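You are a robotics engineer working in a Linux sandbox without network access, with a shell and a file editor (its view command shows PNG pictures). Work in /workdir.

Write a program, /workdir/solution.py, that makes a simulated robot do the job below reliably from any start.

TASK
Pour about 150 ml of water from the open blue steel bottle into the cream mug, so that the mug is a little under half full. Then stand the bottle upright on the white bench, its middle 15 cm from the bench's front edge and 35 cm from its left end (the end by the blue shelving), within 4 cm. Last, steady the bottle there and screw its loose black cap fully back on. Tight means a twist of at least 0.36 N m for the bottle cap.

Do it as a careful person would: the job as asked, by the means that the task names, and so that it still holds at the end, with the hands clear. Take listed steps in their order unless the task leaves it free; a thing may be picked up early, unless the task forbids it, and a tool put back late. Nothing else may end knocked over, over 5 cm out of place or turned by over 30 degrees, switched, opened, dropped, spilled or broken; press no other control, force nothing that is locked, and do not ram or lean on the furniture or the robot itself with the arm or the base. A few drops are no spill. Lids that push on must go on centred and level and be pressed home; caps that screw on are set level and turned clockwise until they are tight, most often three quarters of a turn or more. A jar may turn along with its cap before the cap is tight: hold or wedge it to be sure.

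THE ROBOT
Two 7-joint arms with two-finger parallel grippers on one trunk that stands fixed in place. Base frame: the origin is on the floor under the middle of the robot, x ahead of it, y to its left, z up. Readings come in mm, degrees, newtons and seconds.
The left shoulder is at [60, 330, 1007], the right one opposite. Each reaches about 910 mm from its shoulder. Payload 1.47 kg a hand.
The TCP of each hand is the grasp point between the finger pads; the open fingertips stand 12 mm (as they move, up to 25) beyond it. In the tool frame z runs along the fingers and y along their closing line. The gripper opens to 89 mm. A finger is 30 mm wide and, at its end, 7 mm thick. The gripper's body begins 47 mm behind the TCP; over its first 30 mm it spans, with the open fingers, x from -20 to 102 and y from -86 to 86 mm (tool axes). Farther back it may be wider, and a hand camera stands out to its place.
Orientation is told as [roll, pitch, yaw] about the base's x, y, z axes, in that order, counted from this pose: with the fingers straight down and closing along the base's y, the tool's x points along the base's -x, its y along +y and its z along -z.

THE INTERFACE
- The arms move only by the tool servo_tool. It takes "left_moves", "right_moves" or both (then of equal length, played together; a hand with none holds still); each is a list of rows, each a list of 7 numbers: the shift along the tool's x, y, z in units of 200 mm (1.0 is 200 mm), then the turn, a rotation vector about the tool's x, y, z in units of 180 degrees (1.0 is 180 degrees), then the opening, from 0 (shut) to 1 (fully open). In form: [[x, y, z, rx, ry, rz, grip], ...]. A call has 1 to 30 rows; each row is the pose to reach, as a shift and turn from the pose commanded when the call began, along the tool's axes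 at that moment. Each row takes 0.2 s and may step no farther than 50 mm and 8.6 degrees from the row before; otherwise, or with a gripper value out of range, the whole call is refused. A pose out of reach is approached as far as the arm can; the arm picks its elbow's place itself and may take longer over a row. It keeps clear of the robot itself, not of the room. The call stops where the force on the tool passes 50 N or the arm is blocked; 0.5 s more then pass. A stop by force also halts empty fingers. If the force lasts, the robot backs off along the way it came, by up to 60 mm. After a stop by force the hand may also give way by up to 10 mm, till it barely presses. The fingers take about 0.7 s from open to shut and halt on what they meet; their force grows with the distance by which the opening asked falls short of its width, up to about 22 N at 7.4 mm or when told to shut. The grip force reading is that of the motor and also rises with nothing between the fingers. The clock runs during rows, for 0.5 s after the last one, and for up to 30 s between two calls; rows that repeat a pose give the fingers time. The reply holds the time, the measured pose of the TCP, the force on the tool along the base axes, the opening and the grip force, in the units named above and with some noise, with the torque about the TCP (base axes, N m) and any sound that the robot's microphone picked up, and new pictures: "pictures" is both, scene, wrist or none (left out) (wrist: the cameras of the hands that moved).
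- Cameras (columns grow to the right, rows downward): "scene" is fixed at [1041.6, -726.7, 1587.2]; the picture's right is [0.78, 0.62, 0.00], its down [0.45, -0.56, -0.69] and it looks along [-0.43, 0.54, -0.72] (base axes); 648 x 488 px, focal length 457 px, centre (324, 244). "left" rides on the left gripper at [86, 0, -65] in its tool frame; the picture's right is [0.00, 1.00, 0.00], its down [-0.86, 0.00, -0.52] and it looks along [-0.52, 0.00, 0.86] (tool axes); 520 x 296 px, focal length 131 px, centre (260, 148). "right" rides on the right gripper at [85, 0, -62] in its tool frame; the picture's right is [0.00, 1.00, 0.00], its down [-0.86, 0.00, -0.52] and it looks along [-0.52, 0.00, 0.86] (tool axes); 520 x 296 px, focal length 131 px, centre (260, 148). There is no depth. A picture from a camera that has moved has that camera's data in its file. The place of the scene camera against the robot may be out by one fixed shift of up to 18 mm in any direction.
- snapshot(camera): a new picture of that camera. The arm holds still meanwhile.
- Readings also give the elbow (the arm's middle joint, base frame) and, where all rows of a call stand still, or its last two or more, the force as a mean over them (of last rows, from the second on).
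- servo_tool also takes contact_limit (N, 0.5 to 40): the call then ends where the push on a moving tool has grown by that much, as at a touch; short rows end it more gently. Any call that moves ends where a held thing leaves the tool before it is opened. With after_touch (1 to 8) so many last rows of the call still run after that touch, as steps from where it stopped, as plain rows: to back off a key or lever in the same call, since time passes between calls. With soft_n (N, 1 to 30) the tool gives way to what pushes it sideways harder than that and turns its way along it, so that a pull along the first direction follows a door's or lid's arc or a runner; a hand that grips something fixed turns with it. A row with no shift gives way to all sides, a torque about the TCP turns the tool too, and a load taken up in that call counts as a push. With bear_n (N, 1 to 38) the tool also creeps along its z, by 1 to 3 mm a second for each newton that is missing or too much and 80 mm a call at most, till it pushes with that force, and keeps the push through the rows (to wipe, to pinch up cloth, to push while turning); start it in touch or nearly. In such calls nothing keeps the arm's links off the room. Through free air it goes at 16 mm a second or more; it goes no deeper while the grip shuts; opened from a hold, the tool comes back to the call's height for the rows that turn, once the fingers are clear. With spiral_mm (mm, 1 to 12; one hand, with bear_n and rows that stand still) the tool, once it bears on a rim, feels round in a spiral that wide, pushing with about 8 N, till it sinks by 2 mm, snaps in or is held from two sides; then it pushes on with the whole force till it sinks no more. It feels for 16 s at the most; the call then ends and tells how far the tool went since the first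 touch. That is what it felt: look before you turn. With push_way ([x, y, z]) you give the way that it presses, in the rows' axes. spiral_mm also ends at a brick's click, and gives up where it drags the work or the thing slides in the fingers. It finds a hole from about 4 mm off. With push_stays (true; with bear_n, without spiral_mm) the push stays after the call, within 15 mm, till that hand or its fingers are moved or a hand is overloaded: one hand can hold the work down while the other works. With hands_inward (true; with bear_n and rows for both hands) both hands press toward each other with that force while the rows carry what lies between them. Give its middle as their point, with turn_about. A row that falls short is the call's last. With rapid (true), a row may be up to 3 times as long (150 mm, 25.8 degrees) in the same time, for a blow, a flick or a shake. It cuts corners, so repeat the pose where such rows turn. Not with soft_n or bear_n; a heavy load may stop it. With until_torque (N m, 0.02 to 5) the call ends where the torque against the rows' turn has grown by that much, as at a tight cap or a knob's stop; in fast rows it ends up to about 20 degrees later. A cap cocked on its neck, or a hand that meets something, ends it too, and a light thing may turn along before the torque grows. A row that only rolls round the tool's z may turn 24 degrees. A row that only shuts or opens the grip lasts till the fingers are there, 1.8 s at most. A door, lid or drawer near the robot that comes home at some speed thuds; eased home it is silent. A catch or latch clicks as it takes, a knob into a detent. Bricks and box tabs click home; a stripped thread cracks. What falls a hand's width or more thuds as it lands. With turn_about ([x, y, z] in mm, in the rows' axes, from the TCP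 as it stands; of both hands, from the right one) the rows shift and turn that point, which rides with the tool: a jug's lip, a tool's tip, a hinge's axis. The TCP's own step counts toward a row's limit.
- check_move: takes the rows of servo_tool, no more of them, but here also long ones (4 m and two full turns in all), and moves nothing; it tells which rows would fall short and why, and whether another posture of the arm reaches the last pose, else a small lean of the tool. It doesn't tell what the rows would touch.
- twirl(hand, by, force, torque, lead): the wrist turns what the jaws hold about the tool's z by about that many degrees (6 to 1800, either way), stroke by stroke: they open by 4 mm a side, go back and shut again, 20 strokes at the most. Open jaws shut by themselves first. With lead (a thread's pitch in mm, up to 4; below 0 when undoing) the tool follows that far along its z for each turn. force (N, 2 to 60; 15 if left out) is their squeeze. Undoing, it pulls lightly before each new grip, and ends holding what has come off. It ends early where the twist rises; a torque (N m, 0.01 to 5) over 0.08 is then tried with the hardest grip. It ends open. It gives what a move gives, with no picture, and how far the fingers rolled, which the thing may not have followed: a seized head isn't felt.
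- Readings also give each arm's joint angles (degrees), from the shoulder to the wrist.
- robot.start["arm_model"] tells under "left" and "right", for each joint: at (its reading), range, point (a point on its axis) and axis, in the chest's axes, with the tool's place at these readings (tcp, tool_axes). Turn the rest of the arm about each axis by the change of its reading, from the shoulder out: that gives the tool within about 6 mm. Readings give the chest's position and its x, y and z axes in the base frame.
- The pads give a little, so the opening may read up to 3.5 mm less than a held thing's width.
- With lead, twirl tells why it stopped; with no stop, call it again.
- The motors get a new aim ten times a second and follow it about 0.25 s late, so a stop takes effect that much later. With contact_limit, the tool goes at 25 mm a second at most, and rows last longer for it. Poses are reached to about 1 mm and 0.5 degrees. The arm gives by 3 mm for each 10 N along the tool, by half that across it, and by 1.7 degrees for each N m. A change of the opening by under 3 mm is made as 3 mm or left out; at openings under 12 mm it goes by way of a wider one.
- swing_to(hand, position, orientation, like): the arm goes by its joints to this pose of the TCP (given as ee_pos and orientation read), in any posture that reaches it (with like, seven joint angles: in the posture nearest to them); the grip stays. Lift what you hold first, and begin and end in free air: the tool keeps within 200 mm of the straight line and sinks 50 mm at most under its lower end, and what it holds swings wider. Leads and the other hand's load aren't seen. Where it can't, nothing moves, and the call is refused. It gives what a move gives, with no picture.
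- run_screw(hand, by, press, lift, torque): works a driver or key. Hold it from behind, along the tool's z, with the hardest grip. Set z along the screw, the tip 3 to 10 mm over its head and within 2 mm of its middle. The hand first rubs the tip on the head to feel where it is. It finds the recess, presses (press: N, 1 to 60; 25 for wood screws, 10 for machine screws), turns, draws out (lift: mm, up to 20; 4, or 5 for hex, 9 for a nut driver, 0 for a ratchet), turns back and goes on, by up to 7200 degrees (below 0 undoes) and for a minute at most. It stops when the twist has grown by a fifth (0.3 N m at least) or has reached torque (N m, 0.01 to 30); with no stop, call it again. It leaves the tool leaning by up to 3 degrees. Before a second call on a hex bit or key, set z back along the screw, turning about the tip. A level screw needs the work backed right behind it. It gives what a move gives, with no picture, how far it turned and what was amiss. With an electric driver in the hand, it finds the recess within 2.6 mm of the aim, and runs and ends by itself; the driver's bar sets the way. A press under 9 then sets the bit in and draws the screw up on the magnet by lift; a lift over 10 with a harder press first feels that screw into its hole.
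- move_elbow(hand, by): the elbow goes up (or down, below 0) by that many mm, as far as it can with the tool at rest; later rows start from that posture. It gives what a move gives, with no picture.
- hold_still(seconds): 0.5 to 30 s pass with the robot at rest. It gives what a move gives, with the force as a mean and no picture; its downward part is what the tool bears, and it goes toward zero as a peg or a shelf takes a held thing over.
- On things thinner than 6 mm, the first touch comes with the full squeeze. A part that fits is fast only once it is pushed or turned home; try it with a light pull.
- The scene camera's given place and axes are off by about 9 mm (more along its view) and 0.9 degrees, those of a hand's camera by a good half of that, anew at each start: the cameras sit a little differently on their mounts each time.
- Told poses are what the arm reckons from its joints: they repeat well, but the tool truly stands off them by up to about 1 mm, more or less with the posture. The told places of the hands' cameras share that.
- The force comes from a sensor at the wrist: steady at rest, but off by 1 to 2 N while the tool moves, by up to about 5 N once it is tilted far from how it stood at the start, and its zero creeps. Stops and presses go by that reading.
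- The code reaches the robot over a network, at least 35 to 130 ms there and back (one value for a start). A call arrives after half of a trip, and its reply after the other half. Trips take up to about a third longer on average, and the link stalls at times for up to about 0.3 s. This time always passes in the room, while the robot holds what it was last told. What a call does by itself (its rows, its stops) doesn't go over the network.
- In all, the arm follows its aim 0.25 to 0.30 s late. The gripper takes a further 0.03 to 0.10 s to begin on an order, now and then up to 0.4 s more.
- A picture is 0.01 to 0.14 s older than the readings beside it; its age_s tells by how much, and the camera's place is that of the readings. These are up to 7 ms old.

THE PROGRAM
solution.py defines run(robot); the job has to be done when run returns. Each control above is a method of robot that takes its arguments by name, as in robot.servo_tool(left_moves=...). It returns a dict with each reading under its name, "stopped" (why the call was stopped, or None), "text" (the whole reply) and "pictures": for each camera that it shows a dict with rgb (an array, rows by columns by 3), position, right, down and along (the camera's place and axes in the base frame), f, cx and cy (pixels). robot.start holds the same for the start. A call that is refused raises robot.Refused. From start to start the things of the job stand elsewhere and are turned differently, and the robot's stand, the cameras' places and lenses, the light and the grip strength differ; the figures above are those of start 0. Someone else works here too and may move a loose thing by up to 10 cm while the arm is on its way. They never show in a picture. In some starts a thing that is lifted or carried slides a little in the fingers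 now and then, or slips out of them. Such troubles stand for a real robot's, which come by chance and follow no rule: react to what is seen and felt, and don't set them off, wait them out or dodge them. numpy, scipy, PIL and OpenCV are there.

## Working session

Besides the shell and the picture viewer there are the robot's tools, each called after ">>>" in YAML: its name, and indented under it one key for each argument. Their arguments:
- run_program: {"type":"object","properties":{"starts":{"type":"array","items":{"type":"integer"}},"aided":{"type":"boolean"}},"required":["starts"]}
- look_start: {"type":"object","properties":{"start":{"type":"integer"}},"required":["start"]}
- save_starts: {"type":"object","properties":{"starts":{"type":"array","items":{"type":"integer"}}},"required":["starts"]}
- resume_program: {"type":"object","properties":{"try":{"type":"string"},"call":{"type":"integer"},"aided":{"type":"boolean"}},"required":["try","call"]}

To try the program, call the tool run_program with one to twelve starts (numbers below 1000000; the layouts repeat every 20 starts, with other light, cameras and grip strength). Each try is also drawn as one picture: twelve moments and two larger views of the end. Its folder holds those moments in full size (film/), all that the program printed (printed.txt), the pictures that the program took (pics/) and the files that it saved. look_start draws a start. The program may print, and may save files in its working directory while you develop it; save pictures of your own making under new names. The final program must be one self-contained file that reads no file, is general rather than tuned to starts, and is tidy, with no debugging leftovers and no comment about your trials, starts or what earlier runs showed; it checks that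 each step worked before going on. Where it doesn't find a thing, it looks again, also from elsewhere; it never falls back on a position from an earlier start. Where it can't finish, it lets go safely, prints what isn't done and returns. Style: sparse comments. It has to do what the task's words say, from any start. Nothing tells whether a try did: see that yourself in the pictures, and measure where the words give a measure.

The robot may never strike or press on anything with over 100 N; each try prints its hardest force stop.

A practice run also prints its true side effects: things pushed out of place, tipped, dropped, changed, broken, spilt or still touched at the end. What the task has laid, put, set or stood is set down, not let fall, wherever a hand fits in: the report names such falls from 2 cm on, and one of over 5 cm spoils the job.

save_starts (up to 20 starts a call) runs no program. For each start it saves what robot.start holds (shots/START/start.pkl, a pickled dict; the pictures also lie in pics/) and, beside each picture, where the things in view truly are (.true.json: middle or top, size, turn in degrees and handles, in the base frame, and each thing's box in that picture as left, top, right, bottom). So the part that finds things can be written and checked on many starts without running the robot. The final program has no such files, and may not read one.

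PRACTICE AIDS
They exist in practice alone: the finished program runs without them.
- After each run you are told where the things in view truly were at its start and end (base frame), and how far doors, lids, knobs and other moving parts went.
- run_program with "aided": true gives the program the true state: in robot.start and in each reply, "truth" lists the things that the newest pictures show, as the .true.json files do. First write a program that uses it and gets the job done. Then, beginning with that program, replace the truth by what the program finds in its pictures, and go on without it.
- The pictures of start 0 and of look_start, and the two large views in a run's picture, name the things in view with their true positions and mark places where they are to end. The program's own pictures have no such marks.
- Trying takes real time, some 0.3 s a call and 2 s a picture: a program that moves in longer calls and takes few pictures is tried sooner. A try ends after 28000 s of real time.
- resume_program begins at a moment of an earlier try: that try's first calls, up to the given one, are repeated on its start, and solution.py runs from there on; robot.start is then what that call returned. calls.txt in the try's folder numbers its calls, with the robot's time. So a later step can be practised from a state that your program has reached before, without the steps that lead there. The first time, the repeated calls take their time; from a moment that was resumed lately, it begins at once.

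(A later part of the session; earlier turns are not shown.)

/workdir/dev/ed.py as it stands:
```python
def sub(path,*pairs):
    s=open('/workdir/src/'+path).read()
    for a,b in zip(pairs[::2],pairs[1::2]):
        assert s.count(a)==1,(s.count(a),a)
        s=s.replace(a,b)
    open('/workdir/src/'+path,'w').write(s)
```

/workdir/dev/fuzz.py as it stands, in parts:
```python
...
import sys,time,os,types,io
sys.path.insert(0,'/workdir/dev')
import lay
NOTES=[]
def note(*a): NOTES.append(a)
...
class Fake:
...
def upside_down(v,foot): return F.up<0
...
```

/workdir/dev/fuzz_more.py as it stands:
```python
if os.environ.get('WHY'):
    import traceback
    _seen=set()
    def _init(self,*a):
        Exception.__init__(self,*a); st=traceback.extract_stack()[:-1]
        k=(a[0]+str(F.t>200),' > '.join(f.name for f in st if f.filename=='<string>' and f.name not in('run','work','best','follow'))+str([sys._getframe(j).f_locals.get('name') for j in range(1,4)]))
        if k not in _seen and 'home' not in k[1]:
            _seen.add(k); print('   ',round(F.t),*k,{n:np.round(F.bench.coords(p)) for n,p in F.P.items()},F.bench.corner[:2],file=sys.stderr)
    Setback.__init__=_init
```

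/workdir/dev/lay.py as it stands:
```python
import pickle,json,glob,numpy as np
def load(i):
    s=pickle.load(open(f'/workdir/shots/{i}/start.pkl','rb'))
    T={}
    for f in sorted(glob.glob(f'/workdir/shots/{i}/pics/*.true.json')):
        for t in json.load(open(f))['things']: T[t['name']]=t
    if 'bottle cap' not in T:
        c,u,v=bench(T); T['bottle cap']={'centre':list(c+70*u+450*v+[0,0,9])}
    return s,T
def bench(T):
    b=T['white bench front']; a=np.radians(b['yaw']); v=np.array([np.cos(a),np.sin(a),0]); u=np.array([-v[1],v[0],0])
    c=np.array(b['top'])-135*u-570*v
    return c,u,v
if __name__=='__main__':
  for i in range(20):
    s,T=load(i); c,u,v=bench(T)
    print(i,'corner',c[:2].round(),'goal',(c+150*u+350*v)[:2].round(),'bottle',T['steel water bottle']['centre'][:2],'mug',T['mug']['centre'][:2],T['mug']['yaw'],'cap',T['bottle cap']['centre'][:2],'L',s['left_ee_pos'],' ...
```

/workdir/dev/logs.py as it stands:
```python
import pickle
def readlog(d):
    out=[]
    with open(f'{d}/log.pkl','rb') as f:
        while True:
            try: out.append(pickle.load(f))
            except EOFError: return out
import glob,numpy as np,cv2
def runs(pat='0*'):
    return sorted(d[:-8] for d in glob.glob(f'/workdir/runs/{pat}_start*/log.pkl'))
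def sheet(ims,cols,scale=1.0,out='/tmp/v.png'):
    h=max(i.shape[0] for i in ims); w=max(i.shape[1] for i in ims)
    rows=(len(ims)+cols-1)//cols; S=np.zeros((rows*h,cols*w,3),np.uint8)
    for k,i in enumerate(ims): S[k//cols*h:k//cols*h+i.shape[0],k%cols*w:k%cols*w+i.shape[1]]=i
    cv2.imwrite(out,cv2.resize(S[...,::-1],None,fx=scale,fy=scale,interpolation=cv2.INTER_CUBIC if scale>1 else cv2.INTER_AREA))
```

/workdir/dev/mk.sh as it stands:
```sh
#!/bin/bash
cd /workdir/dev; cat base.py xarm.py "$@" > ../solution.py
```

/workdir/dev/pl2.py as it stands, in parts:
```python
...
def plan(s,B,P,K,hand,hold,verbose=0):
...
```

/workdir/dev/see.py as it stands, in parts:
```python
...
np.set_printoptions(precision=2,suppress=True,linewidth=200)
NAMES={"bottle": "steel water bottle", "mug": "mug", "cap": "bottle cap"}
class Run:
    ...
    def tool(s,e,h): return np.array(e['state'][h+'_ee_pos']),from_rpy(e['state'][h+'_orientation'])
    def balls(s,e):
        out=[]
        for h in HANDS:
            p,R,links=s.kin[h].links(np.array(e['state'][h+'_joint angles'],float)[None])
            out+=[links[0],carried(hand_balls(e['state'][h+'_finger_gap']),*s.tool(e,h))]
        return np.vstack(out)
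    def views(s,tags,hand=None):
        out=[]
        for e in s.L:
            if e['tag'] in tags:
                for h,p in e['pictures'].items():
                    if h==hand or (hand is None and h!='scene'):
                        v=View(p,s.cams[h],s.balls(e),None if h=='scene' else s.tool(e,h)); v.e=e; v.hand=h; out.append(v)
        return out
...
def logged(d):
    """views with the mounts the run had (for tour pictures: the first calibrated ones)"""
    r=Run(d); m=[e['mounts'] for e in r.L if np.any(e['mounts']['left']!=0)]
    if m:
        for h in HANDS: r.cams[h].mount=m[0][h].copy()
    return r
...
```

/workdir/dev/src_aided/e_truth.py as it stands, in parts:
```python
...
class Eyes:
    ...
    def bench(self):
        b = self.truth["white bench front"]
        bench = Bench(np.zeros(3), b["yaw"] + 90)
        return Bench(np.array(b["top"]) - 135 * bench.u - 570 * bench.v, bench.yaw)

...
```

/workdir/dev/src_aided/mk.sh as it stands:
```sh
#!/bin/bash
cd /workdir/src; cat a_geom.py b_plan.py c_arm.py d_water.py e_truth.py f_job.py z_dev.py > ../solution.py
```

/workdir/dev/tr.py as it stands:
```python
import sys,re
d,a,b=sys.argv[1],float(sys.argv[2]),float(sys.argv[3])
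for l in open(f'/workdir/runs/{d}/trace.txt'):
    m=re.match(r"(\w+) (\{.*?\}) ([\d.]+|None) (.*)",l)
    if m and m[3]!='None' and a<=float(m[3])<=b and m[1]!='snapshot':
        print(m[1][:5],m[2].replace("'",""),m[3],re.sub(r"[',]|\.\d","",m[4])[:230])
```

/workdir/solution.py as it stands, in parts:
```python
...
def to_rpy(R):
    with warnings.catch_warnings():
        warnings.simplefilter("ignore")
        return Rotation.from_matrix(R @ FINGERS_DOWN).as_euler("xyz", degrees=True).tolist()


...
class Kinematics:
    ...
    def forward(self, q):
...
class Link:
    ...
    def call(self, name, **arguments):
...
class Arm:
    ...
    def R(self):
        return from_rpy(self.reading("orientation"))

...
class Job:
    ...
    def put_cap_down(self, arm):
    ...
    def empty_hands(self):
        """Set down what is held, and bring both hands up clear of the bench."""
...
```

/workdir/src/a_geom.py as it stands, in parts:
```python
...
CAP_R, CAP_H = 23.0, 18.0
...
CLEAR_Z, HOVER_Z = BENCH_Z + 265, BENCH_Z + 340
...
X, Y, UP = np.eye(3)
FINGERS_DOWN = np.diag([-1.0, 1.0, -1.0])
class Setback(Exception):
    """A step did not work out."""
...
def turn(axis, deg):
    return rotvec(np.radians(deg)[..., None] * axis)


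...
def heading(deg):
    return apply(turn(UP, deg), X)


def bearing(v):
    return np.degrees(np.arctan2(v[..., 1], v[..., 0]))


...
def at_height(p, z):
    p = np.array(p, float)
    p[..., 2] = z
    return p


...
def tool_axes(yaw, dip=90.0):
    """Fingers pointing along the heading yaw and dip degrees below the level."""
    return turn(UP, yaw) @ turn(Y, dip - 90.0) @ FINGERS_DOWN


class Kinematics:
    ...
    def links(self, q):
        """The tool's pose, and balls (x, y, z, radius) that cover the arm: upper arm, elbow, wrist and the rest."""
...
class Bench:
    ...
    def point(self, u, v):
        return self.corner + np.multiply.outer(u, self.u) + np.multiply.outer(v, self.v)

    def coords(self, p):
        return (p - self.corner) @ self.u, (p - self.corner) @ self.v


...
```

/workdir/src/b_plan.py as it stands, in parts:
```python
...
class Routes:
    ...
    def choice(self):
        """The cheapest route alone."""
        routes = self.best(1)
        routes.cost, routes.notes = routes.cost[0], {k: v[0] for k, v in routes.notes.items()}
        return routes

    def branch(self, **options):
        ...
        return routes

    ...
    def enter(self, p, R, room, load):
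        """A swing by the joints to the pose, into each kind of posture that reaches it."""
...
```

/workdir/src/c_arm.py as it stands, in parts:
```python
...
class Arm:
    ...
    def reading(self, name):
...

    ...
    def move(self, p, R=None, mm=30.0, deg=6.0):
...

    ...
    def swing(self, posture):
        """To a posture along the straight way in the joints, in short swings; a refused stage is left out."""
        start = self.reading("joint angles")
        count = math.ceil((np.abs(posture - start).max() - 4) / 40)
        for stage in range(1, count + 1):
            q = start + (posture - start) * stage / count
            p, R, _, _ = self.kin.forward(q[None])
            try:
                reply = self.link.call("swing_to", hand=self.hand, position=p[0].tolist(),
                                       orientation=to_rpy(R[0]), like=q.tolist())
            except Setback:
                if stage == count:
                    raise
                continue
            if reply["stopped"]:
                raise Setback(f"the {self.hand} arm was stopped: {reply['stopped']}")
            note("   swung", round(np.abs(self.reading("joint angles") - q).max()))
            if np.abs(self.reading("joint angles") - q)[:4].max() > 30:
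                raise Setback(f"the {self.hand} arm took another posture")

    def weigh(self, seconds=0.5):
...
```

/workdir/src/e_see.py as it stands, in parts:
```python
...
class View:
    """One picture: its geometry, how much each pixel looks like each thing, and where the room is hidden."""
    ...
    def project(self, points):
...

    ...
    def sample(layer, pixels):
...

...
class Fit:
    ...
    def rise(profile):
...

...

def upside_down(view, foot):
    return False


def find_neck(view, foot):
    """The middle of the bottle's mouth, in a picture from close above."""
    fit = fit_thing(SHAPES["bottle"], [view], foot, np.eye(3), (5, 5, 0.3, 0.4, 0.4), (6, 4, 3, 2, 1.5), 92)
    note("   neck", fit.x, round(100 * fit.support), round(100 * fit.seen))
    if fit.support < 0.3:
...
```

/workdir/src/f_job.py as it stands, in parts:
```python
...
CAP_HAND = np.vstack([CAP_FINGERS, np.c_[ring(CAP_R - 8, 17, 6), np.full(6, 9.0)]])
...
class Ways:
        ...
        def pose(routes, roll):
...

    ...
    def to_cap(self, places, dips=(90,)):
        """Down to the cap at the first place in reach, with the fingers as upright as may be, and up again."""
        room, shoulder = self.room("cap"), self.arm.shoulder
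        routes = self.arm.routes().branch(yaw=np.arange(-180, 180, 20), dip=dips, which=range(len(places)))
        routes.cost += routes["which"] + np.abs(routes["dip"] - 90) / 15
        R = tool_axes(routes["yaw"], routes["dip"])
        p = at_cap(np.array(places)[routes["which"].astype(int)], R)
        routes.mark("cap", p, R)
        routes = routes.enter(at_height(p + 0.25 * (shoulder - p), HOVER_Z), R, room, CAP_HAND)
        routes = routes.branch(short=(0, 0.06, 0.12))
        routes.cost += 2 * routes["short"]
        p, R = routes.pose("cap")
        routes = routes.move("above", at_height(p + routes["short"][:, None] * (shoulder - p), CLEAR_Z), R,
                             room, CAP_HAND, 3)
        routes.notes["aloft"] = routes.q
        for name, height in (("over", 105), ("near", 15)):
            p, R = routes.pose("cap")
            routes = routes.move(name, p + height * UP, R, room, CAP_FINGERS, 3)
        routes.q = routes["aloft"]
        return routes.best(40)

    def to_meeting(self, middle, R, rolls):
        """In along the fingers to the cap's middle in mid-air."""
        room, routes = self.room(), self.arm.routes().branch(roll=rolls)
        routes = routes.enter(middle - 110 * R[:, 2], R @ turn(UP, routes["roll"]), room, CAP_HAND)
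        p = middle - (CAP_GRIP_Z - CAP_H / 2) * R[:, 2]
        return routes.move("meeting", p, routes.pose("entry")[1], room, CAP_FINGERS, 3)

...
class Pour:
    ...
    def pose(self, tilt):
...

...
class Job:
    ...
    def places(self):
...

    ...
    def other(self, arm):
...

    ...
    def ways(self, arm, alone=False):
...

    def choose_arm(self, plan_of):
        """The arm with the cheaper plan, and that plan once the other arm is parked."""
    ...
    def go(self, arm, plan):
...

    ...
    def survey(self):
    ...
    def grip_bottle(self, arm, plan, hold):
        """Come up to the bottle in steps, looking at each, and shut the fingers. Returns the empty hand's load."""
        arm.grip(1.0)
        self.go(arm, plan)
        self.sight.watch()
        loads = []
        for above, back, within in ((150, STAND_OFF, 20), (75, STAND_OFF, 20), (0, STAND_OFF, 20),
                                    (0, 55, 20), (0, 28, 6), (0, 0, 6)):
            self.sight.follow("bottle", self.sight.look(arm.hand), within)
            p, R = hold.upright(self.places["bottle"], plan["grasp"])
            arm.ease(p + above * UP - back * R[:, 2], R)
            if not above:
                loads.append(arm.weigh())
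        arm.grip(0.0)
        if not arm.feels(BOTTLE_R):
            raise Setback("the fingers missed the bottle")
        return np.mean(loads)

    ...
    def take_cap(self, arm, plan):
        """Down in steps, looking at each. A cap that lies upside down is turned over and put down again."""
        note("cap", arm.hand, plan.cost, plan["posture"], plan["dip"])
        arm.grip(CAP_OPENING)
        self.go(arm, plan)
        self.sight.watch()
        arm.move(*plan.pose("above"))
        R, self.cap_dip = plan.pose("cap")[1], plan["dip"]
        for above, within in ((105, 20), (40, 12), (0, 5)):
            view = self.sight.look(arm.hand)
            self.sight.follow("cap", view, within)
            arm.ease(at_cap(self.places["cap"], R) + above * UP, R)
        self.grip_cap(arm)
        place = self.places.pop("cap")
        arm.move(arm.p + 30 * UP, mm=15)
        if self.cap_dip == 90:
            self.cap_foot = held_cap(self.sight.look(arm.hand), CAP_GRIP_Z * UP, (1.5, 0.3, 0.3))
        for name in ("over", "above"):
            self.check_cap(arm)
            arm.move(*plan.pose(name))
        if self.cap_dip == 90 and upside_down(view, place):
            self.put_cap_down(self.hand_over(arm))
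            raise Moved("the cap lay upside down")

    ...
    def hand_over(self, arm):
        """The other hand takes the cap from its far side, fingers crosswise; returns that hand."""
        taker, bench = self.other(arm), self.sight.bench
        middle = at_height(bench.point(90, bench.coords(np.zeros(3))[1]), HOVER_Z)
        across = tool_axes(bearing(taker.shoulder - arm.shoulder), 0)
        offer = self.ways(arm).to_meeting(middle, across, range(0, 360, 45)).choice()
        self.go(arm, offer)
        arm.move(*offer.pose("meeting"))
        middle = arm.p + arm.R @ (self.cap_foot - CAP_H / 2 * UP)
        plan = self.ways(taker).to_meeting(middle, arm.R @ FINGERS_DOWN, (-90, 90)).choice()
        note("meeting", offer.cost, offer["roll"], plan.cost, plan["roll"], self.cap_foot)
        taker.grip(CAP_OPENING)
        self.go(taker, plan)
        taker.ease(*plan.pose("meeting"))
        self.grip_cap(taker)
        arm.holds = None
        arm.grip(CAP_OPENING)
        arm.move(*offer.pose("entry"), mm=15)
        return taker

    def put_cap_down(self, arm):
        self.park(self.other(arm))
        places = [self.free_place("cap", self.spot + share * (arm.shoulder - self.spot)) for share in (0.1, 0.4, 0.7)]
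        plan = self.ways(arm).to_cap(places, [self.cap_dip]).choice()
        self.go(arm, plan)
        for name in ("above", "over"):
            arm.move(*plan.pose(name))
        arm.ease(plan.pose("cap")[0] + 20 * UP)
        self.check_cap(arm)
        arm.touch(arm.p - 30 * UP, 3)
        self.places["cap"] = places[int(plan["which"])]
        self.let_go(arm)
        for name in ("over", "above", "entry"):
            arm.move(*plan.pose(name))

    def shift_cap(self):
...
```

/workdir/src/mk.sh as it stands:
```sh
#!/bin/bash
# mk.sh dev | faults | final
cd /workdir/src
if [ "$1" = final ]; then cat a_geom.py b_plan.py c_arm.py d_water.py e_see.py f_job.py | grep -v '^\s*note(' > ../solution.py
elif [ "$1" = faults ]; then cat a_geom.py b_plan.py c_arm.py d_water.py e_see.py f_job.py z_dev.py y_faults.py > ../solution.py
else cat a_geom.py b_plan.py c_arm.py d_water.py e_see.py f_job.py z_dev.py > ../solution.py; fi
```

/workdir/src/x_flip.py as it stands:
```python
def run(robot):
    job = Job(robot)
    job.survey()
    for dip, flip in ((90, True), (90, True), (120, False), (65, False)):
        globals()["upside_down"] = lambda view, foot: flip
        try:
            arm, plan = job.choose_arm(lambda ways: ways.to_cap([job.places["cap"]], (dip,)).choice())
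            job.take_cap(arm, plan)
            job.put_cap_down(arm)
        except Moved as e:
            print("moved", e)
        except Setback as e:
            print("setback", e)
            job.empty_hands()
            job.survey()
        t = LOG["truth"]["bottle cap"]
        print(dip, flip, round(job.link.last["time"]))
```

```bash
cd /workdir/runs; for s in 3004 3007 3016; do grep -B3 "left the tool" 023_start$s/trace.txt | sed -E "s/\.[0-9]+//g; s/[',]//g" | cut -c1-170; echo; done; for s in 3004 3007 3016 3001 3013 3014; do echo $s; grep -A9 "^meeting" 023_start$s/notes.txt | grep "meeting\|swung" | tr '\n' ' ' | sed 's/ *swung//g' | cut -c1-400; echo; done; cat 023_start*/notes.txt | grep swung | awk '{print ($2>30)?"big":($2>10)?"mid":"small"}' | sort | uniq -c
```

```text
swing_to {hand: left} 94 (l [477 291 1099] [-0 0 -0] 45) (r [360 -449 1177] [0 -0 0] 66)  
servo_tool {} 95 (l [478 291 1099] [-0 0 0] 45) (r [360 -449 1177] [0 0 0] 66)  
servo_tool {} 97 (l [616 278 1024] [-0 0 0] 45) (r [360 -449 1177] [0 -0 0] 66)  
servo_tool {} 99 (l [615 276 891] [0 -0 0] 11) (r [359 -449 1177] [0 -0 0] 66) stopped in row 6 (left hand): the held thing left the tool; the commanded pose is now the m

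swing_to {hand: left} 283 (l [477 357 1100] [-1 0 0] 45) (r [359 -450 1177] [0 0 -0] 88)  
servo_tool {} 283 (l [478 356 1100] [-0 0 0] 45) (r [359 -450 1177] [0 0 -0] 88)  
servo_tool {} 285 (l [617 367 1024] [-0 0 1] 45) (r [359 -450 1177] [0 0 0] 88)  
servo_tool {} 287 (l [616 366 895] [-0 0 0] 6) (r [359 -450 1177] [0 0 0] 88) stopped in row 6 (left hand): the held thing left the tool; the commanded pose is now the me

servo_tool {} 282 (l [359 450 1176] [0 -0 0] 66) (r [465 -187 1100] [1 0 0] 45)  
servo_tool {} 284 (l [358 450 1176] [0 -0 0] 66) (r [600 -139 1024] [0 -0 0] 45)  
servo_tool {} 286 (l [358 450 1176] [0 -0 0] 66) (r [600 -138 896] [1 0 0] 45)  
servo_tool {contact_limit: 6} 288 (l [359 450 1176] [0 -0 0] 66) (r [599 -139 875] [1 -0 0] 0) stopped in row 4 (right hand): the held thing left the tool; the commanded 

3004
meeting 1.0 45.0 0.14 90.0 [-0.71  0.08 26.63] 72 0 2 4 0 

3007
meeting 1.05 90.0 0.14 90.0 [-0.18 -0.18 26.59] 50 0 0 4 3 3 4 2 

3016
meeting 0.87 180.0 0.2 -90.0 [-1.2  -0.22 26.43] 2 1 0 0 0 1 0 2 meeting 0.94 270.0 0.24 90.0 [-0.37 -0.31 26.59] 0 3 4 1 0 3 4 3 4 

3001
meeting 0.89 45.0 0.15 90.0 [-0.45 -0.12 26.42] 2 100 11 1 0 2 1 0 

3013

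3014

      9 big
     10 mid
    258 small
```

```bash
cd /workdir/dev; cat > /tmp/a.py <<'E'
import sys; sys.path.insert(0,'/workdir/dev')
from see import *
ims=[]
for d in runs('023'):
  r=logged(d); last=None; seq=[]
  for i,e in enumerate(r.L):
    T=[t for t in e['truth'] if t['name']=='bottle cap']
    if T and T[0]['centre'][2]<775 and (T[0]['centre'],T[0].get('tilt'))!=last: last=(T[0]['centre'],T[0].get('tilt')); seq.append((round(e['state']['time']),[int(x) for x in last[0][:2]],last[1]))
    if T and e['tag'] in('take_cap',) and T[0].get('tilt',0)>80:
        h,p=list(e['pictures'].items())[0]
        v=View(p,r.cams[h],r.balls(e),r.tool(e,h)); c=np.array(T[0]['centre']); px,d=v.project(c)
        s=int(np.clip(40*131/d,10,60)); im=cv2.getRectSubPix(((v.raw/255.)**0.5*255).astype(np.uint8),(2*s,2*s),tuple(px.tolist())); im=cv2.resize(im,(200,200),interpolation=cv2.INTER_CUBIC)
        cv2.putText(im,f"{i} {T[0].get('tilt')} {d:.0f}",(2,12),0,0.45,(255,0,0),1); ims.append(im)
  print(r.name,seq)
sheet(ims[:24],4)
E
python3 /tmp/a.py
```

```text
023_start3001 [(4, [570, 50], 0), (102, [567, 275], 0), (203, [566, 275], 0), (294, [567, 277], 0)]
023_start3004 [(6, [620, 50], 0)]
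023_start3007 [(6, [620, 150], 0), (106, [613, 377], 0), (211, [615, 375], 0), (294, [631, 262], 180)]
023_start3013 [(6, [520, 50], 0), (104, [515, 275], 0), (193, [519, 276], 0), (281, [516, 274], 0)]
023_start3014 [(6, [570, 100], 0), (109, [646, 367], 0), (213, [649, 366], 0), (309, [645, 367], 0)]
023_start3016 [(2, [438, -297], 0), (124, [596, -133], 180), (205, [594, -135], 0), (258, [595, -133], 0)]
```

View /tmp/v.png

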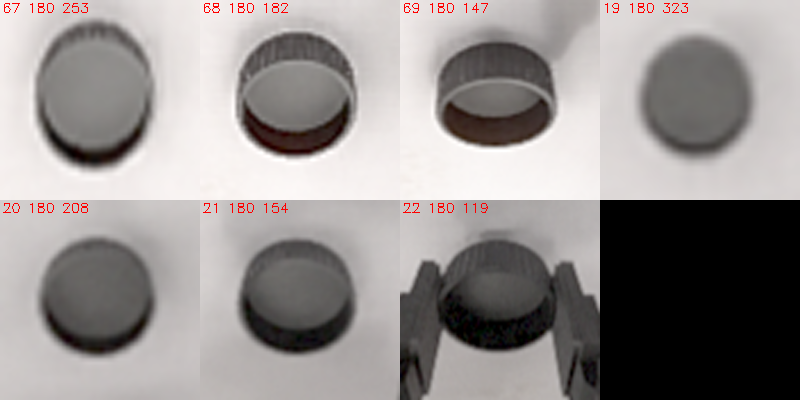

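```bash
cd /workdir/runs; head -c 600 023_start3004/calls.txt; echo; grep -n "swing" 023_start3004/calls.txt | sed -n 8,20p | cut -c1-330; for s in 3013 3014; do grep -B8 -A1 "swung [3-9][0-9]\|swung 1[0-9][0-9]" 023_start$s/notes.txt | grep -v find | tr '\n' ' ' | cut -c1-600; echo; done
```

```text
1 1.2 s swing_to
2 2.0 s servo_tool
3 2.1 s snapshot
4 3.7 s swing_to
5 5.2 s swing_to
6 6.0 s servo_tool
7 6.0 s snapshot
8 8.3 s servo_tool
9 8.4 s snapshot
10 10.8 s servo_tool
11 10.9 s snapshot
12 13.6 s servo_tool
13 13.7 s snapshot
14 15.9 s servo_tool
15 16.0 s snapshot
16 17.6 s swing_to
17 18.4 s servo_tool
18 18.4 s snapshot
19 20.1 s swing_to
20 21.6 s swing_to
21 23.2 s swing_to
22 24.8 s swing_to
23 26.4 s swing_to
24 27.2 s servo_tool
25 27.2 s snapshot
26 29.5 s servo_tool
27 29.6 s snapshot
28 32.0 s servo_tool
29 32.1 s snapshot
30 34.8 s servo_tool
31 35.0 s snapshot
32 37.3
22:22 24.8 s swing_to
23:23 26.4 s swing_to
35:35 44.1 s swing_to
36:36 46.1 s swing_to
39:39 50.8 s swing_to
54:54 73.8 s swing_to
55:55 75.3 s swing_to
56:56 77.0 s swing_to
57:57 79.7 s swing_to
61:61 86.8 s swing_to
62:62 88.2 s swing_to
63:63 89.5 s swing_to
65:65 93.0 s swing_to
   held cap [ 0.56 -0.09 26.49] 96    swung 0    swung 3    swung 51    swung 0 --    held cap [ 0.05  0.06 26.42] 93    swung 0    swung 1    swung 44    swung 0 

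   held cap [ 0.05  0.06 26.72] 94    swung 7    swung 2    swung 57    swung 0 
```

```bash
cd /workdir/dev; cat > /tmp/a.py <<'E'
import sys; sys.path.insert(0,'/workdir/dev'); sys.argv=['x']
exec(open('/workdir/dev/fuzz.py').read().split("if __name__")[0])
plain=Arm.swing
def swing(self,posture):
    if sys._getframe(3).f_code.co_name=='hand_over':
        start=self.reading("joint angles"); count=math.ceil((np.abs(posture-start).max()-4)/40)
        for st in range(count+1):
            q=start+(posture-start)*st/count; p,R,L=self.kin.links(q[None]); print('  ',self.hand[0],st,q.round(),'tcp',p[0].round(),'elbow',L[0,1,:3].round())
    plain(self,posture)
Arm.swing=swing
for i in (4,13,16):
    F=Fake(i,'flip',np.random.default_rng(i)); print(i); j=Job(F); j.survey(); arm,plan=j.choose_arm(lambda w:w.to_cap([j.places['cap']]).choice())
    try: j.take_cap(arm,plan)
    except Moved: pass
print(F.k['left'].low,F.k['left'].high)
E
python3 /tmp/a.py; python3 tr.py 023_start3004 72 90 | cut -c1-150
```

```text
4
servo {} 72.2 (l [621 50 1024] [0 0 -0] 45) (r [359 -450 1176] [0 -0 0] 88)  
swing {hand: left} 73.8 (l [523 -22 1255] [-0 1 1] 45) (r [359 -450 1176] [0 0 0] 88)  
swing {hand: left} 75.3 (l [419 99 1477] [-1 0 2] 45) (r [359 -450 1176] [0 -0 0] 88)  
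swing {hand: left} 77.0 (l [520 277 1438] [-2 -0 1] 45) (r [359 -450 1176] [0 -0 0] 88)  
swing {hand: left} 79.7 (l [641 110 1100] [-2 -1 0] 45) (r [359 -450 1176] [0 -0 0] 88)  
servo {} 81.3 (l [641 108 1099] [-2 -1 0] 45) (r [359 -450 1176] [0 -0 0] 88)  
servo {} 82.7 (l [642 17 1100] [-2 -1 0] 45) (r [359 -450 1176] [0 -0 0] 88)  
servo {} 84.3 (l [641 17 1100] [-2 -1 0] 45) (r [359 -450 1176] [0 -0 0] 66)  
swing {hand: right} 86.8 (l [641 17 1100] [-2 -1 0] 45) (r [500 -263 1168] [-0 -0 3] 66)  
swing {hand: right} 88.2 (l [641 17 1100] [-2 -1 0] 45) (r [432 -359 1157] [-0 -0 2] 66)  
swing {hand: right} 89.5 (l [641 17 1100] [-3 -1 0] 45) (r [360 -450 1177] [0 0 0] 66)  Traceback (most recent call last):
  File "/tmp/a.py", line 12, in <module>
    F=Fake(i,'flip',np.random.default_rng(i)); print(i); j=Job(F); j.survey(); arm,plan=j.choose_arm(lambda w:w.to_cap([j.places['cap']]).choice())
                                                                   ~~~~~~~~^^
  File "<string>", line 331, in survey
  File "/tmp/a.py", line 5, in swing
    if sys._getframe(3).f_code.co_name=='hand_over':
       ~~~~~~~~~~~~~^^^
ValueError: call stack is not deep enough
```

```bash
cd /workdir/dev; sed -i "s/if sys._getframe(3).f_code.co_name=='hand_over':/if 'hand_over' in [f.name for f in __import__('traceback').extract_stack()]:/" /tmp/a.py; python3 /tmp/a.py
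```

```text
4
   l 0 [-118.  -53.  102.   59.   53.   99.   84.] tcp [ 620.   50. 1025.] elbow [ 218.  139. 1172.]
   l 1 [-89. -25.  81.  71.  60.  92.  91.] tcp [ 539.   33. 1292.] elbow [ 111.  213. 1276.]
   l 2 [-61.   4.  60.  82.  67.  85.  99.] tcp [ 562.  134. 1338.] elbow [ 122.  347. 1298.]
   l 3 [-32.  32.  39.  94.  74.  78. 107.] tcp [ 640.  110. 1100.] elbow [ 239.  404. 1233.]
   r 0 [ 86. -65. -38. 101. -46. 129. -10.] tcp [ 360. -450. 1177.] elbow [  74. -580. 1168.]
   r 1 [106. -78. -59. 100. -27.  87.  25.] tcp [ 502. -261. 1161.] elbow [ 179. -588. 1096.]
   r 2 [126. -90. -79.  99.  -9.  46.  60.] tcp [ 640. -110. 1100.] elbow [ 273. -538. 1016.]
13
   l 0 [-20.  22.  63.  92. -20.  78. 125.] tcp [ 520.   50. 1025.] elbow [ 199.  332. 1270.]
   l 1 [ 12.  -4.  27. 100. -13.  68. 106.] tcp [ 493.   33. 1131.] elbow [  80.  301. 1303.]
   l 2 [ 44. -30.  -9. 108.  -6.  57.  87.] tcp [ 444.   97. 1307.] elbow [  -7.  406. 1287.]
   l 3 [ 76. -56. -45. 116.   1.  47.  69.] tcp [ 478.  207. 1325.] elbow [  44.  554. 1203.]
   l 4 [109. -82. -81. 124.   8.  36.  50.] tcp [ 540.  110. 1100.] elbow [ 201.  587. 1059.]
   r 0 [ 83. -63. -39. 101. -44. 126. -13.] tcp [ 360. -450. 1177.] elbow [  61. -575. 1176.]
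   r 1 [ 92. -72. -52. 109. -32.  96. -18.] tcp [ 441. -315. 1138.] elbow [ 110. -598. 1128.]
   r 2 [101. -81. -66. 116. -19.  66. -24.] tcp [ 491. -196. 1133.] elbow [ 162. -602. 1074.]
   r 3 [110. -90. -79. 124.  -7.  36. -29.] tcp [ 540. -110. 1100.] elbow [ 210. -587. 1016.]
16
   r 0 [ 64. -31. -47. 126. -23.  77. -34.] tcp [ 438. -297. 1025.] elbow [  41. -454. 1277.]
   r 1 [ 64. -48. -70. 115.  -0.  90. -21.] tcp [ 409. -379. 1070.] elbow [  13. -535. 1218.]
   r 2 [ 64. -65. -92. 105.  22. 103.  -9.] tcp [ 382. -492. 1100.] elbow [ -11. -591. 1131.]
   l 0 [-47. -27.  17. 107.   8. 100.  59.] tcp [ 360.  450. 1177.] elbow [  10.  255. 1291.]
   l 1 [-20. -13.  18. 108.  46.  81.  53.] tcp [ 500.  167. 1172.] elbow [  47.  308. 1304.]
   l 2 [  7.   0.  20. 109.  85.  63.  46.] tcp [ 487.  -89. 1190.] elbow [ 109.  306. 1300.]
   l 3 [ 34.  14.  21. 110. 124.  45.  40.] tcp [ 382. -272. 1100.] elbow [ 149.  248. 1279.]
[-175. -116. -175.   -3. -175.  -95. -175.] [175. 118. 175. 181. 175. 178. 175.]
```

```bash
cd /workdir; cat > src/x_sw.py <<'E'


def run(robot):
    job = Job(robot)
    np.set_printoptions(precision=0, suppress=True, linewidth=200)
    L, Rr = job.arms
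    def to(arm, q):
        q = np.array(q, float); p, R, _, _ = arm.kin.forward(q[None])
        try:
            r = job.link.call("swing_to", hand=arm.hand, position=p[0].tolist(), orientation=to_rpy(R[0]), like=q.tolist())
            print(arm.hand[0], q, "->", arm.reading("joint angles"), arm.reading("elbow"), round(np.linalg.norm(arm.p - p[0])), r["time"], r["text"].split("\n")[0][:90] if "time" not in r["text"].split("\n")[0] else "")
        except Setback as e:
            print(arm.hand[0], q, e)
    to(L, [-47, -27, 17, 107, 8, 100, 59])
    for q in ([86, -65, -38, 101, -46, 129, -10], [96, -72, -48, 100, -37, 108, 8], [106, -78, -59, 100, -27, 87, 25], [116, -84, -69, 100, -18, 66, 42], [126, -90, -79, 99, -9, 46, 60],
              [106, -78, -59, 100, -27, 87, 25], [86, -65, -38, 101, -46, 129, -10], [92, -72, -52, 109, -32, 96, -18], [101, -81, -66, 116, -19, 66, -24], [110, -90, -79, 124, -7, 36, -29],
              [92, -72, -52, 109, -32, 96, -18], [86, -65, -38, 101, -46, 129, -10]):
        to(Rr, q)
    for q in ([12, -4, 27, 100, -13, 68, 106], [44, -30, -9, 108, -6, 57, 87], [76, -56, -45, 116, 1, 47, 69], [109, -82, -81, 124, 8, 36, 50]):
        to(L, q)
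E
src/mk.sh dev; cat src/x_sw.py >> solution.py
```

```text
(no output)
```

>>> run_program:
  starts: [3004]
  aided: true

```text
start 3004: the program ran to its end; ended at 34 s after 17 calls; force stops 0; side effects: none; picture: runs/024_start3004/film.png
truly, at the start (base frame, mm): steel water bottle middle [775.0, -38.0, 866.0], turned -87.0 degrees; mug middle [677.0, -182.0, 807.0], turned 96.0 degrees; white bench front top [685.0, -70.0, 760.0], turned -90.0 degrees
truly, at the end (base frame, mm): steel water bottle middle [775.0, -38.0, 866.0], turned -87.0 degrees; mug middle [677.0, -182.0, 807.0], turned 96.0 degrees; white bench front top [685.0, -70.0, 760.0], turned -90.0 degrees; bottle cap middle [620.0, 50.0, 769.0], turned -90.0 degrees; nail brush middle [855.0, 150.0, 777.0], turned -66.0 degrees
truly, parts that move: boot tongue turns from 0 (shut) to 75 (open) degrees: -0 at the start, -0 to -0 on the way, -0 at the end
l [-47. -27.  17. 107.   8. 100.  59.] -> [-44. -27.  15. 107.   7. 100.  60.] [   7.  260. 1291.] 0 4.8 
r [ 86. -65. -38. 101. -46. 129. -10.] -> [ 78. -59. -40. 102. -42. 123. -16.] [  43. -563. 1191.] 0 8.0 
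r [ 96. -72. -48. 100. -37. 108.   8.] -> [ 84. -59. -54. 102. -25. 100.  -4.] [  77. -567. 1186.] 1 9.2 
r [106. -78. -59. 100. -27.  87.  25.] -> [ 95. -57. -69. 101.  -5.  81.   8.] [ 130. -562. 1180.] 0 10.4 
r [116. -84. -69. 100. -18.  66.  42.] -> [110. -60. -82. 100.  12.  65.  21.] [ 193. -549. 1159.] 0 11.7 
r [126. -90. -79.  99.  -9.  46.  60.] -> [124. -67. -93.  98.  28.  50.  37.] [ 256. -524. 1119.] 1 13.6 
r [106. -78. -59. 100. -27.  87.  25.] -> [ 92. -53. -71. 102.   0.  80.   3.] [ 119. -550. 1198.] 2 15.0 
r [ 86. -65. -38. 101. -46. 129. -10.] -> [ 77. -59. -40. 102. -42. 122. -17.] [  41. -562. 1193.] 0 17.4 
r [ 92. -72. -52. 109. -32.  96. -18.] -> [ 80. -57. -56. 110. -18.  89. -31.] [  63. -564. 1191.] 1 18.9 
r [101. -81. -66. 116. -19.  66. -24.] -> [ 92. -60. -72. 116.   6.  64. -43.] [ 121. -573. 1168.] 1 20.4 
r [110. -90. -79. 124.  -7.  36. -29.] -> [108. -75. -82. 124.  19.  38. -48.] [ 195. -582. 1090.] 0 21.8 
r [ 92. -72. -52. 109. -32.  96. -18.] -> [ 80. -57. -56. 111. -18.  88. -31.] [  61. -565. 1190.] 1 23.6 
r [ 86. -65. -38. 101. -46. 129. -10.] -> [ 77. -59. -40. 102. -41. 122. -16.] [  42. -563. 1191.] 0 25.1 
l [ 12.  -4.  27. 100. -13.  68. 106.] -> [ 11.  -4.  28. 100. -13.  68. 106.] [  81.  301. 1302.] 1 27.8 
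l [ 44. -30.  -9. 108.  -6.  57.  87.] -> [ 41. -30.  -7. 108.  -4.  57.  86.] [ -11.  400. 1287.] 1 30.1 
l [ 76. -56. -45. 116.   1.  47.  69.] -> [ 51. -39. -38. 114.  34.  54.  46.] [ -10.  469. 1261.] 1 31.6 
l [109. -82. -81. 124.   8.  36.  50.] -> [108. -76. -82. 124.  18.  37.  43.] [ 197.  582. 1084.] 1 34.3
```

```bash
cd /workdir; PYTHONPATH=/workdir/dev python3 - <<'E'
from ed import sub
sub('c_arm.py','''            note("   swung", round(np.abs(self.reading("joint angles") - q).max()))
            if np.abs(self.reading("joint angles") - q)[:4].max() > 30:
                raise Setback(f"the {self.hand} arm took another posture")
''','''            note("   swung", round(np.abs(self.reading("joint angles") - q).max()), round(np.linalg.norm(self.reading("elbow") - self.kin.links(q[None])[2][0, 1, :3])), stage, count, q.round().tolist(), self.reading("joint angles").round().tolist())
''')
sub('f_job.py','''        routes = routes.enter(at_height(p + 0.25 * (shoulder - p), HOVER_Z), R, room, CAP_HAND)
''','''        if not self.arm.holds:
            routes = routes.enter(at_height(p + 0.25 * (shoulder - p), HOVER_Z), R, room, CAP_HAND)
''',
'''                             room, CAP_HAND, 3)
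''','''                             room, CAP_HAND, 8 if self.arm.holds else 3)
''',
'''    def to_meeting(self, middle, R, rolls):
        """In along the fingers to the cap's middle in mid-air."""
        room, routes = self.room(), self.arm.routes().branch(roll=rolls)
        routes = routes.enter(middle - 110 * R[:, 2], R @ turn(UP, routes["roll"]), room, CAP_HAND)
''','''    def to_offer(self):
        """The held cap to between the arms, with the fingers pointing at the other arm."""
        routes = self.arm.routes().branch(roll=range(0, 360, 30), swivel=(-20, 0, 20), dip=(0, 25))
        routes.cost += np.abs(routes["swivel"]) / 100 + routes["dip"] / 50
        middle = at_height(self.bench.point(80, self.bench.coords(np.zeros(3))[1]), HOVER_Z)
        across = bearing(self.other.shoulder - self.arm.shoulder)
        R = tool_axes(across + routes["swivel"], routes["dip"]) @ turn(UP, routes["roll"])
        routes = routes.move("offer", middle, R, self.room(), CAP_HAND, 8)
        p, R = routes.pose("offer")
        return routes.move("back", p - 90 * R[..., 2], R, self.room(), CAP_HAND, 2)

    def to_offered(self, middle, R):
        """In along the fingers to the middle of the cap in the other hand."""
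        room, routes = self.room(), self.arm.routes().branch(roll=(-90, 90))
        routes = routes.enter(middle - 110 * R[:, 2], R @ turn(UP, routes["roll"]), room, CAP_HAND)
''',
'''        taker, bench = self.other(arm), self.sight.bench
        middle = at_height(bench.point(90, bench.coords(np.zeros(3))[1]), HOVER_Z)
        across = tool_axes(bearing(taker.shoulder - arm.shoulder), 0)
        offer = self.ways(arm).to_meeting(middle, across, range(0, 360, 45)).choice()
        self.go(arm, offer)
        arm.move(*offer.pose("meeting"))
''','''        taker, offer = self.other(arm), self.ways(arm).to_offer().choice()
        arm.move(*offer.pose("offer"))
''',
'''to_meeting(middle, arm.R @ FINGERS_DOWN, (-90, 90))''','''to_offered(middle, arm.R @ FINGERS_DOWN)''',
'''offer.cost, offer["roll"], plan''','''offer.cost, offer["roll"], offer["swivel"], offer["dip"], plan''',
'''offer.pose("entry")''','''offer.pose("back")''',
'''        self.go(arm, plan)
        for name in ("above", "over"):
''','''        for name in ("above", "over"):
''',
'''        for name in ("over", "above", "entry"):
            arm.move(*plan.pose(name))
''','''        for name in ("over", "above"):
            arm.move(*plan.pose(name))
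        arm.rise()
''')
sub('e_see.py','''def upside_down(view, foot):
    return False
''','''def upside_down(view, foot):
    """Whether the cap's dark inner wall shows where its top should."""
    around = heading(bearing(foot - view.eye) + np.linspace(-40, 40, 9))
    wall, floor = (view.sample(view.light, view.project(foot + points)[0])
                   for points in (20 * around + 10 * UP, CAP_H * UP - 12 * around))
    note("   inside", np.median(wall) - np.median(floor))
    return np.median(wall) < np.median(floor) - 0.4
''')
E
cd dev; cat > /tmp/a.py <<'E'
import sys; sys.path.insert(0,'/workdir/dev')
from see import *
out={}
for d in runs('02[123]')+runs('019'):
  r=logged(d)
  E=[e for e in r.L if e['tag']=='take_cap']
  for e in E:
    h,p=list(e['pictures'].items())[0]; tp,R=r.tool(e,h)
    if 'cap' not in e['places'] or not 810<tp[2]<840: continue
    v=View(p,r.cams[h],r.balls(e),(tp,R)); upside_down(v,e['places']['cap']); T=[t for t in e['truth'] if t['name']=='bottle cap']
    out.setdefault((T[0].get('tilt',0)>90 if T else False,round(-R[2,2],1)),[]).append(NOTES[-1][1])
for k,v in out.items(): print(k,len(v),np.round(np.percentile(v,(0,5,50,95,100)),2))
E
python3 /tmp/a.py; export OMP_NUM_THREADS=1; unset WHY; (timeout 570 python3 fuzz.py flip 0 10 > /tmp/f0.txt 2>&1 & python3 fuzz.py flip 10 20 > /tmp/f1.txt 2>&1; wait); cat /tmp/f0.txt /tmp/f1.txt | sed "s/{'the cap lay upside down': 1}/flipped/" | cut -c1-170
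```

```text
(False, np.float64(1.0)) 50 [-0.27 -0.15  0.02  0.3   0.74]
(False, np.float64(0.9)) 9 [-0.67 -0.67 -0.27  0.07  0.08]
(True, np.float64(0.9)) 1 [-1.19 -1.19 -1.19 -1.19 -1.19]
(True, np.float64(1.0)) 1 [-1.61 -1.61 -1.61 -1.61 -1.61]
ok  flip 0 [] ml 149 t 306 gap (8, 'bottle', 281) cpu 8 flipped [0.5, 0.8, 0.5]
ok  flip 1 [] ml 148 t 309 gap (8, 'bottle', 285) cpu 8 flipped [0.5, 0.6, 0.7]
ok  flip 2 [] ml 148 t 310 gap (8, 'bottle', 285) cpu 8 flipped [0.5, 0.7, 0.5]
ok  flip 3 [] ml 148 t 307 gap (8, 'bottle', 282) cpu 8 flipped [0.5, 0.8, 0.5]
ok  flip 4 [] ml 148 t 314 gap (8, 'bottle', 290) cpu 8 flipped [1.0, 1.1, 1.1]
ok  flip 5 [] ml 148 t 318 gap (8, 'bottle', 294) cpu 8 flipped [1.1, 1.0, 1.0]
ok  flip 6 [] ml 148 t 306 gap (8, 'bottle', 282) cpu 8 flipped [0.9, 0.7, 0.5]
ok  flip 7 [] ml 149 t 345 gap (8, 'bottle', 321) cpu 11 flipped [0.5, 1.2, 0.1, 1.1]
ok  flip 8 [] ml 148 t 313 gap (8, 'bottle', 289) cpu 9 flipped [0.5, 0.8, 0.7]
ok  flip 9 [] ml 148 t 314 gap (8, 'bottle', 291) cpu 7 flipped [1.0, 0.5, 0.6]
ok  flip 10 [] ml 148 t 304 gap (8, 'bottle', 279) cpu 9 flipped [0.4, 0.8, 0.5]
ok  flip 11 [] ml 148 t 304 gap (8, 'bottle', 280) cpu 9 flipped [0.5, 0.8, 0.5]
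ok  flip 12 [] ml 148 t 307 gap (8, 'bottle', 283) cpu 9 flipped [0.5, 0.7, 0.5]
ok  flip 13 [] ml 148 t 313 gap (8, 'bottle', 290) cpu 8 flipped [1.7, 0.7, 0.9]
ok  flip 14 [] ml 148 t 307 gap (1, 'mug', 251) cpu 9 flipped [0.6, 0.7, 1.9]
ok  flip 15 [] ml 148 t 305 gap (8, 'bottle', 280) cpu 9 flipped [0.5, 0.8, 0.5]
ok  flip 16 [] ml 149 t 302 gap (8, 'bottle', 278) cpu 7 flipped [0.9, 0.8, 0.6]
ok  flip 17 [] ml 148 t 316 gap (8, 'bottle', 292) cpu 8 flipped [0.9, 0.7, 0.7]
ok  flip 18 [] ml 148 t 307 gap (8, 'bottle', 284) cpu 8 flipped [0.4, 1.1, 1.1]
ok  flip 19 [] ml 148 t 308 gap (8, 'bottle', 284) cpu 9 flipped [0.4, 0.7, 0.5]
```

```bash
cd /workdir; cat > src/x_flip.py <<'E'


def run(robot):
    job = Job(robot)
    job.survey()
    for flip in (True, False, True):
        globals()["upside_down"] = lambda view, foot: flip
        try:
            arm, plan = job.choose_arm(lambda ways: ways.to_cap([job.places["cap"]], (90,)).choice())
            job.take_cap(arm, plan)
            job.put_cap_down(arm)
        except Moved as e:
            print("moved", e)
        except Setback as e:
            print("setback", e)
            with contextlib.suppress(Setback):
                job.empty_hands()
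            job.survey()
        print(flip, round(job.link.last["time"]))
        if "cap" not in job.places:
            break
E
src/mk.sh dev; cat src/x_flip.py >> solution.py; python3 -c "import solution"
```

```text
(no output)
```

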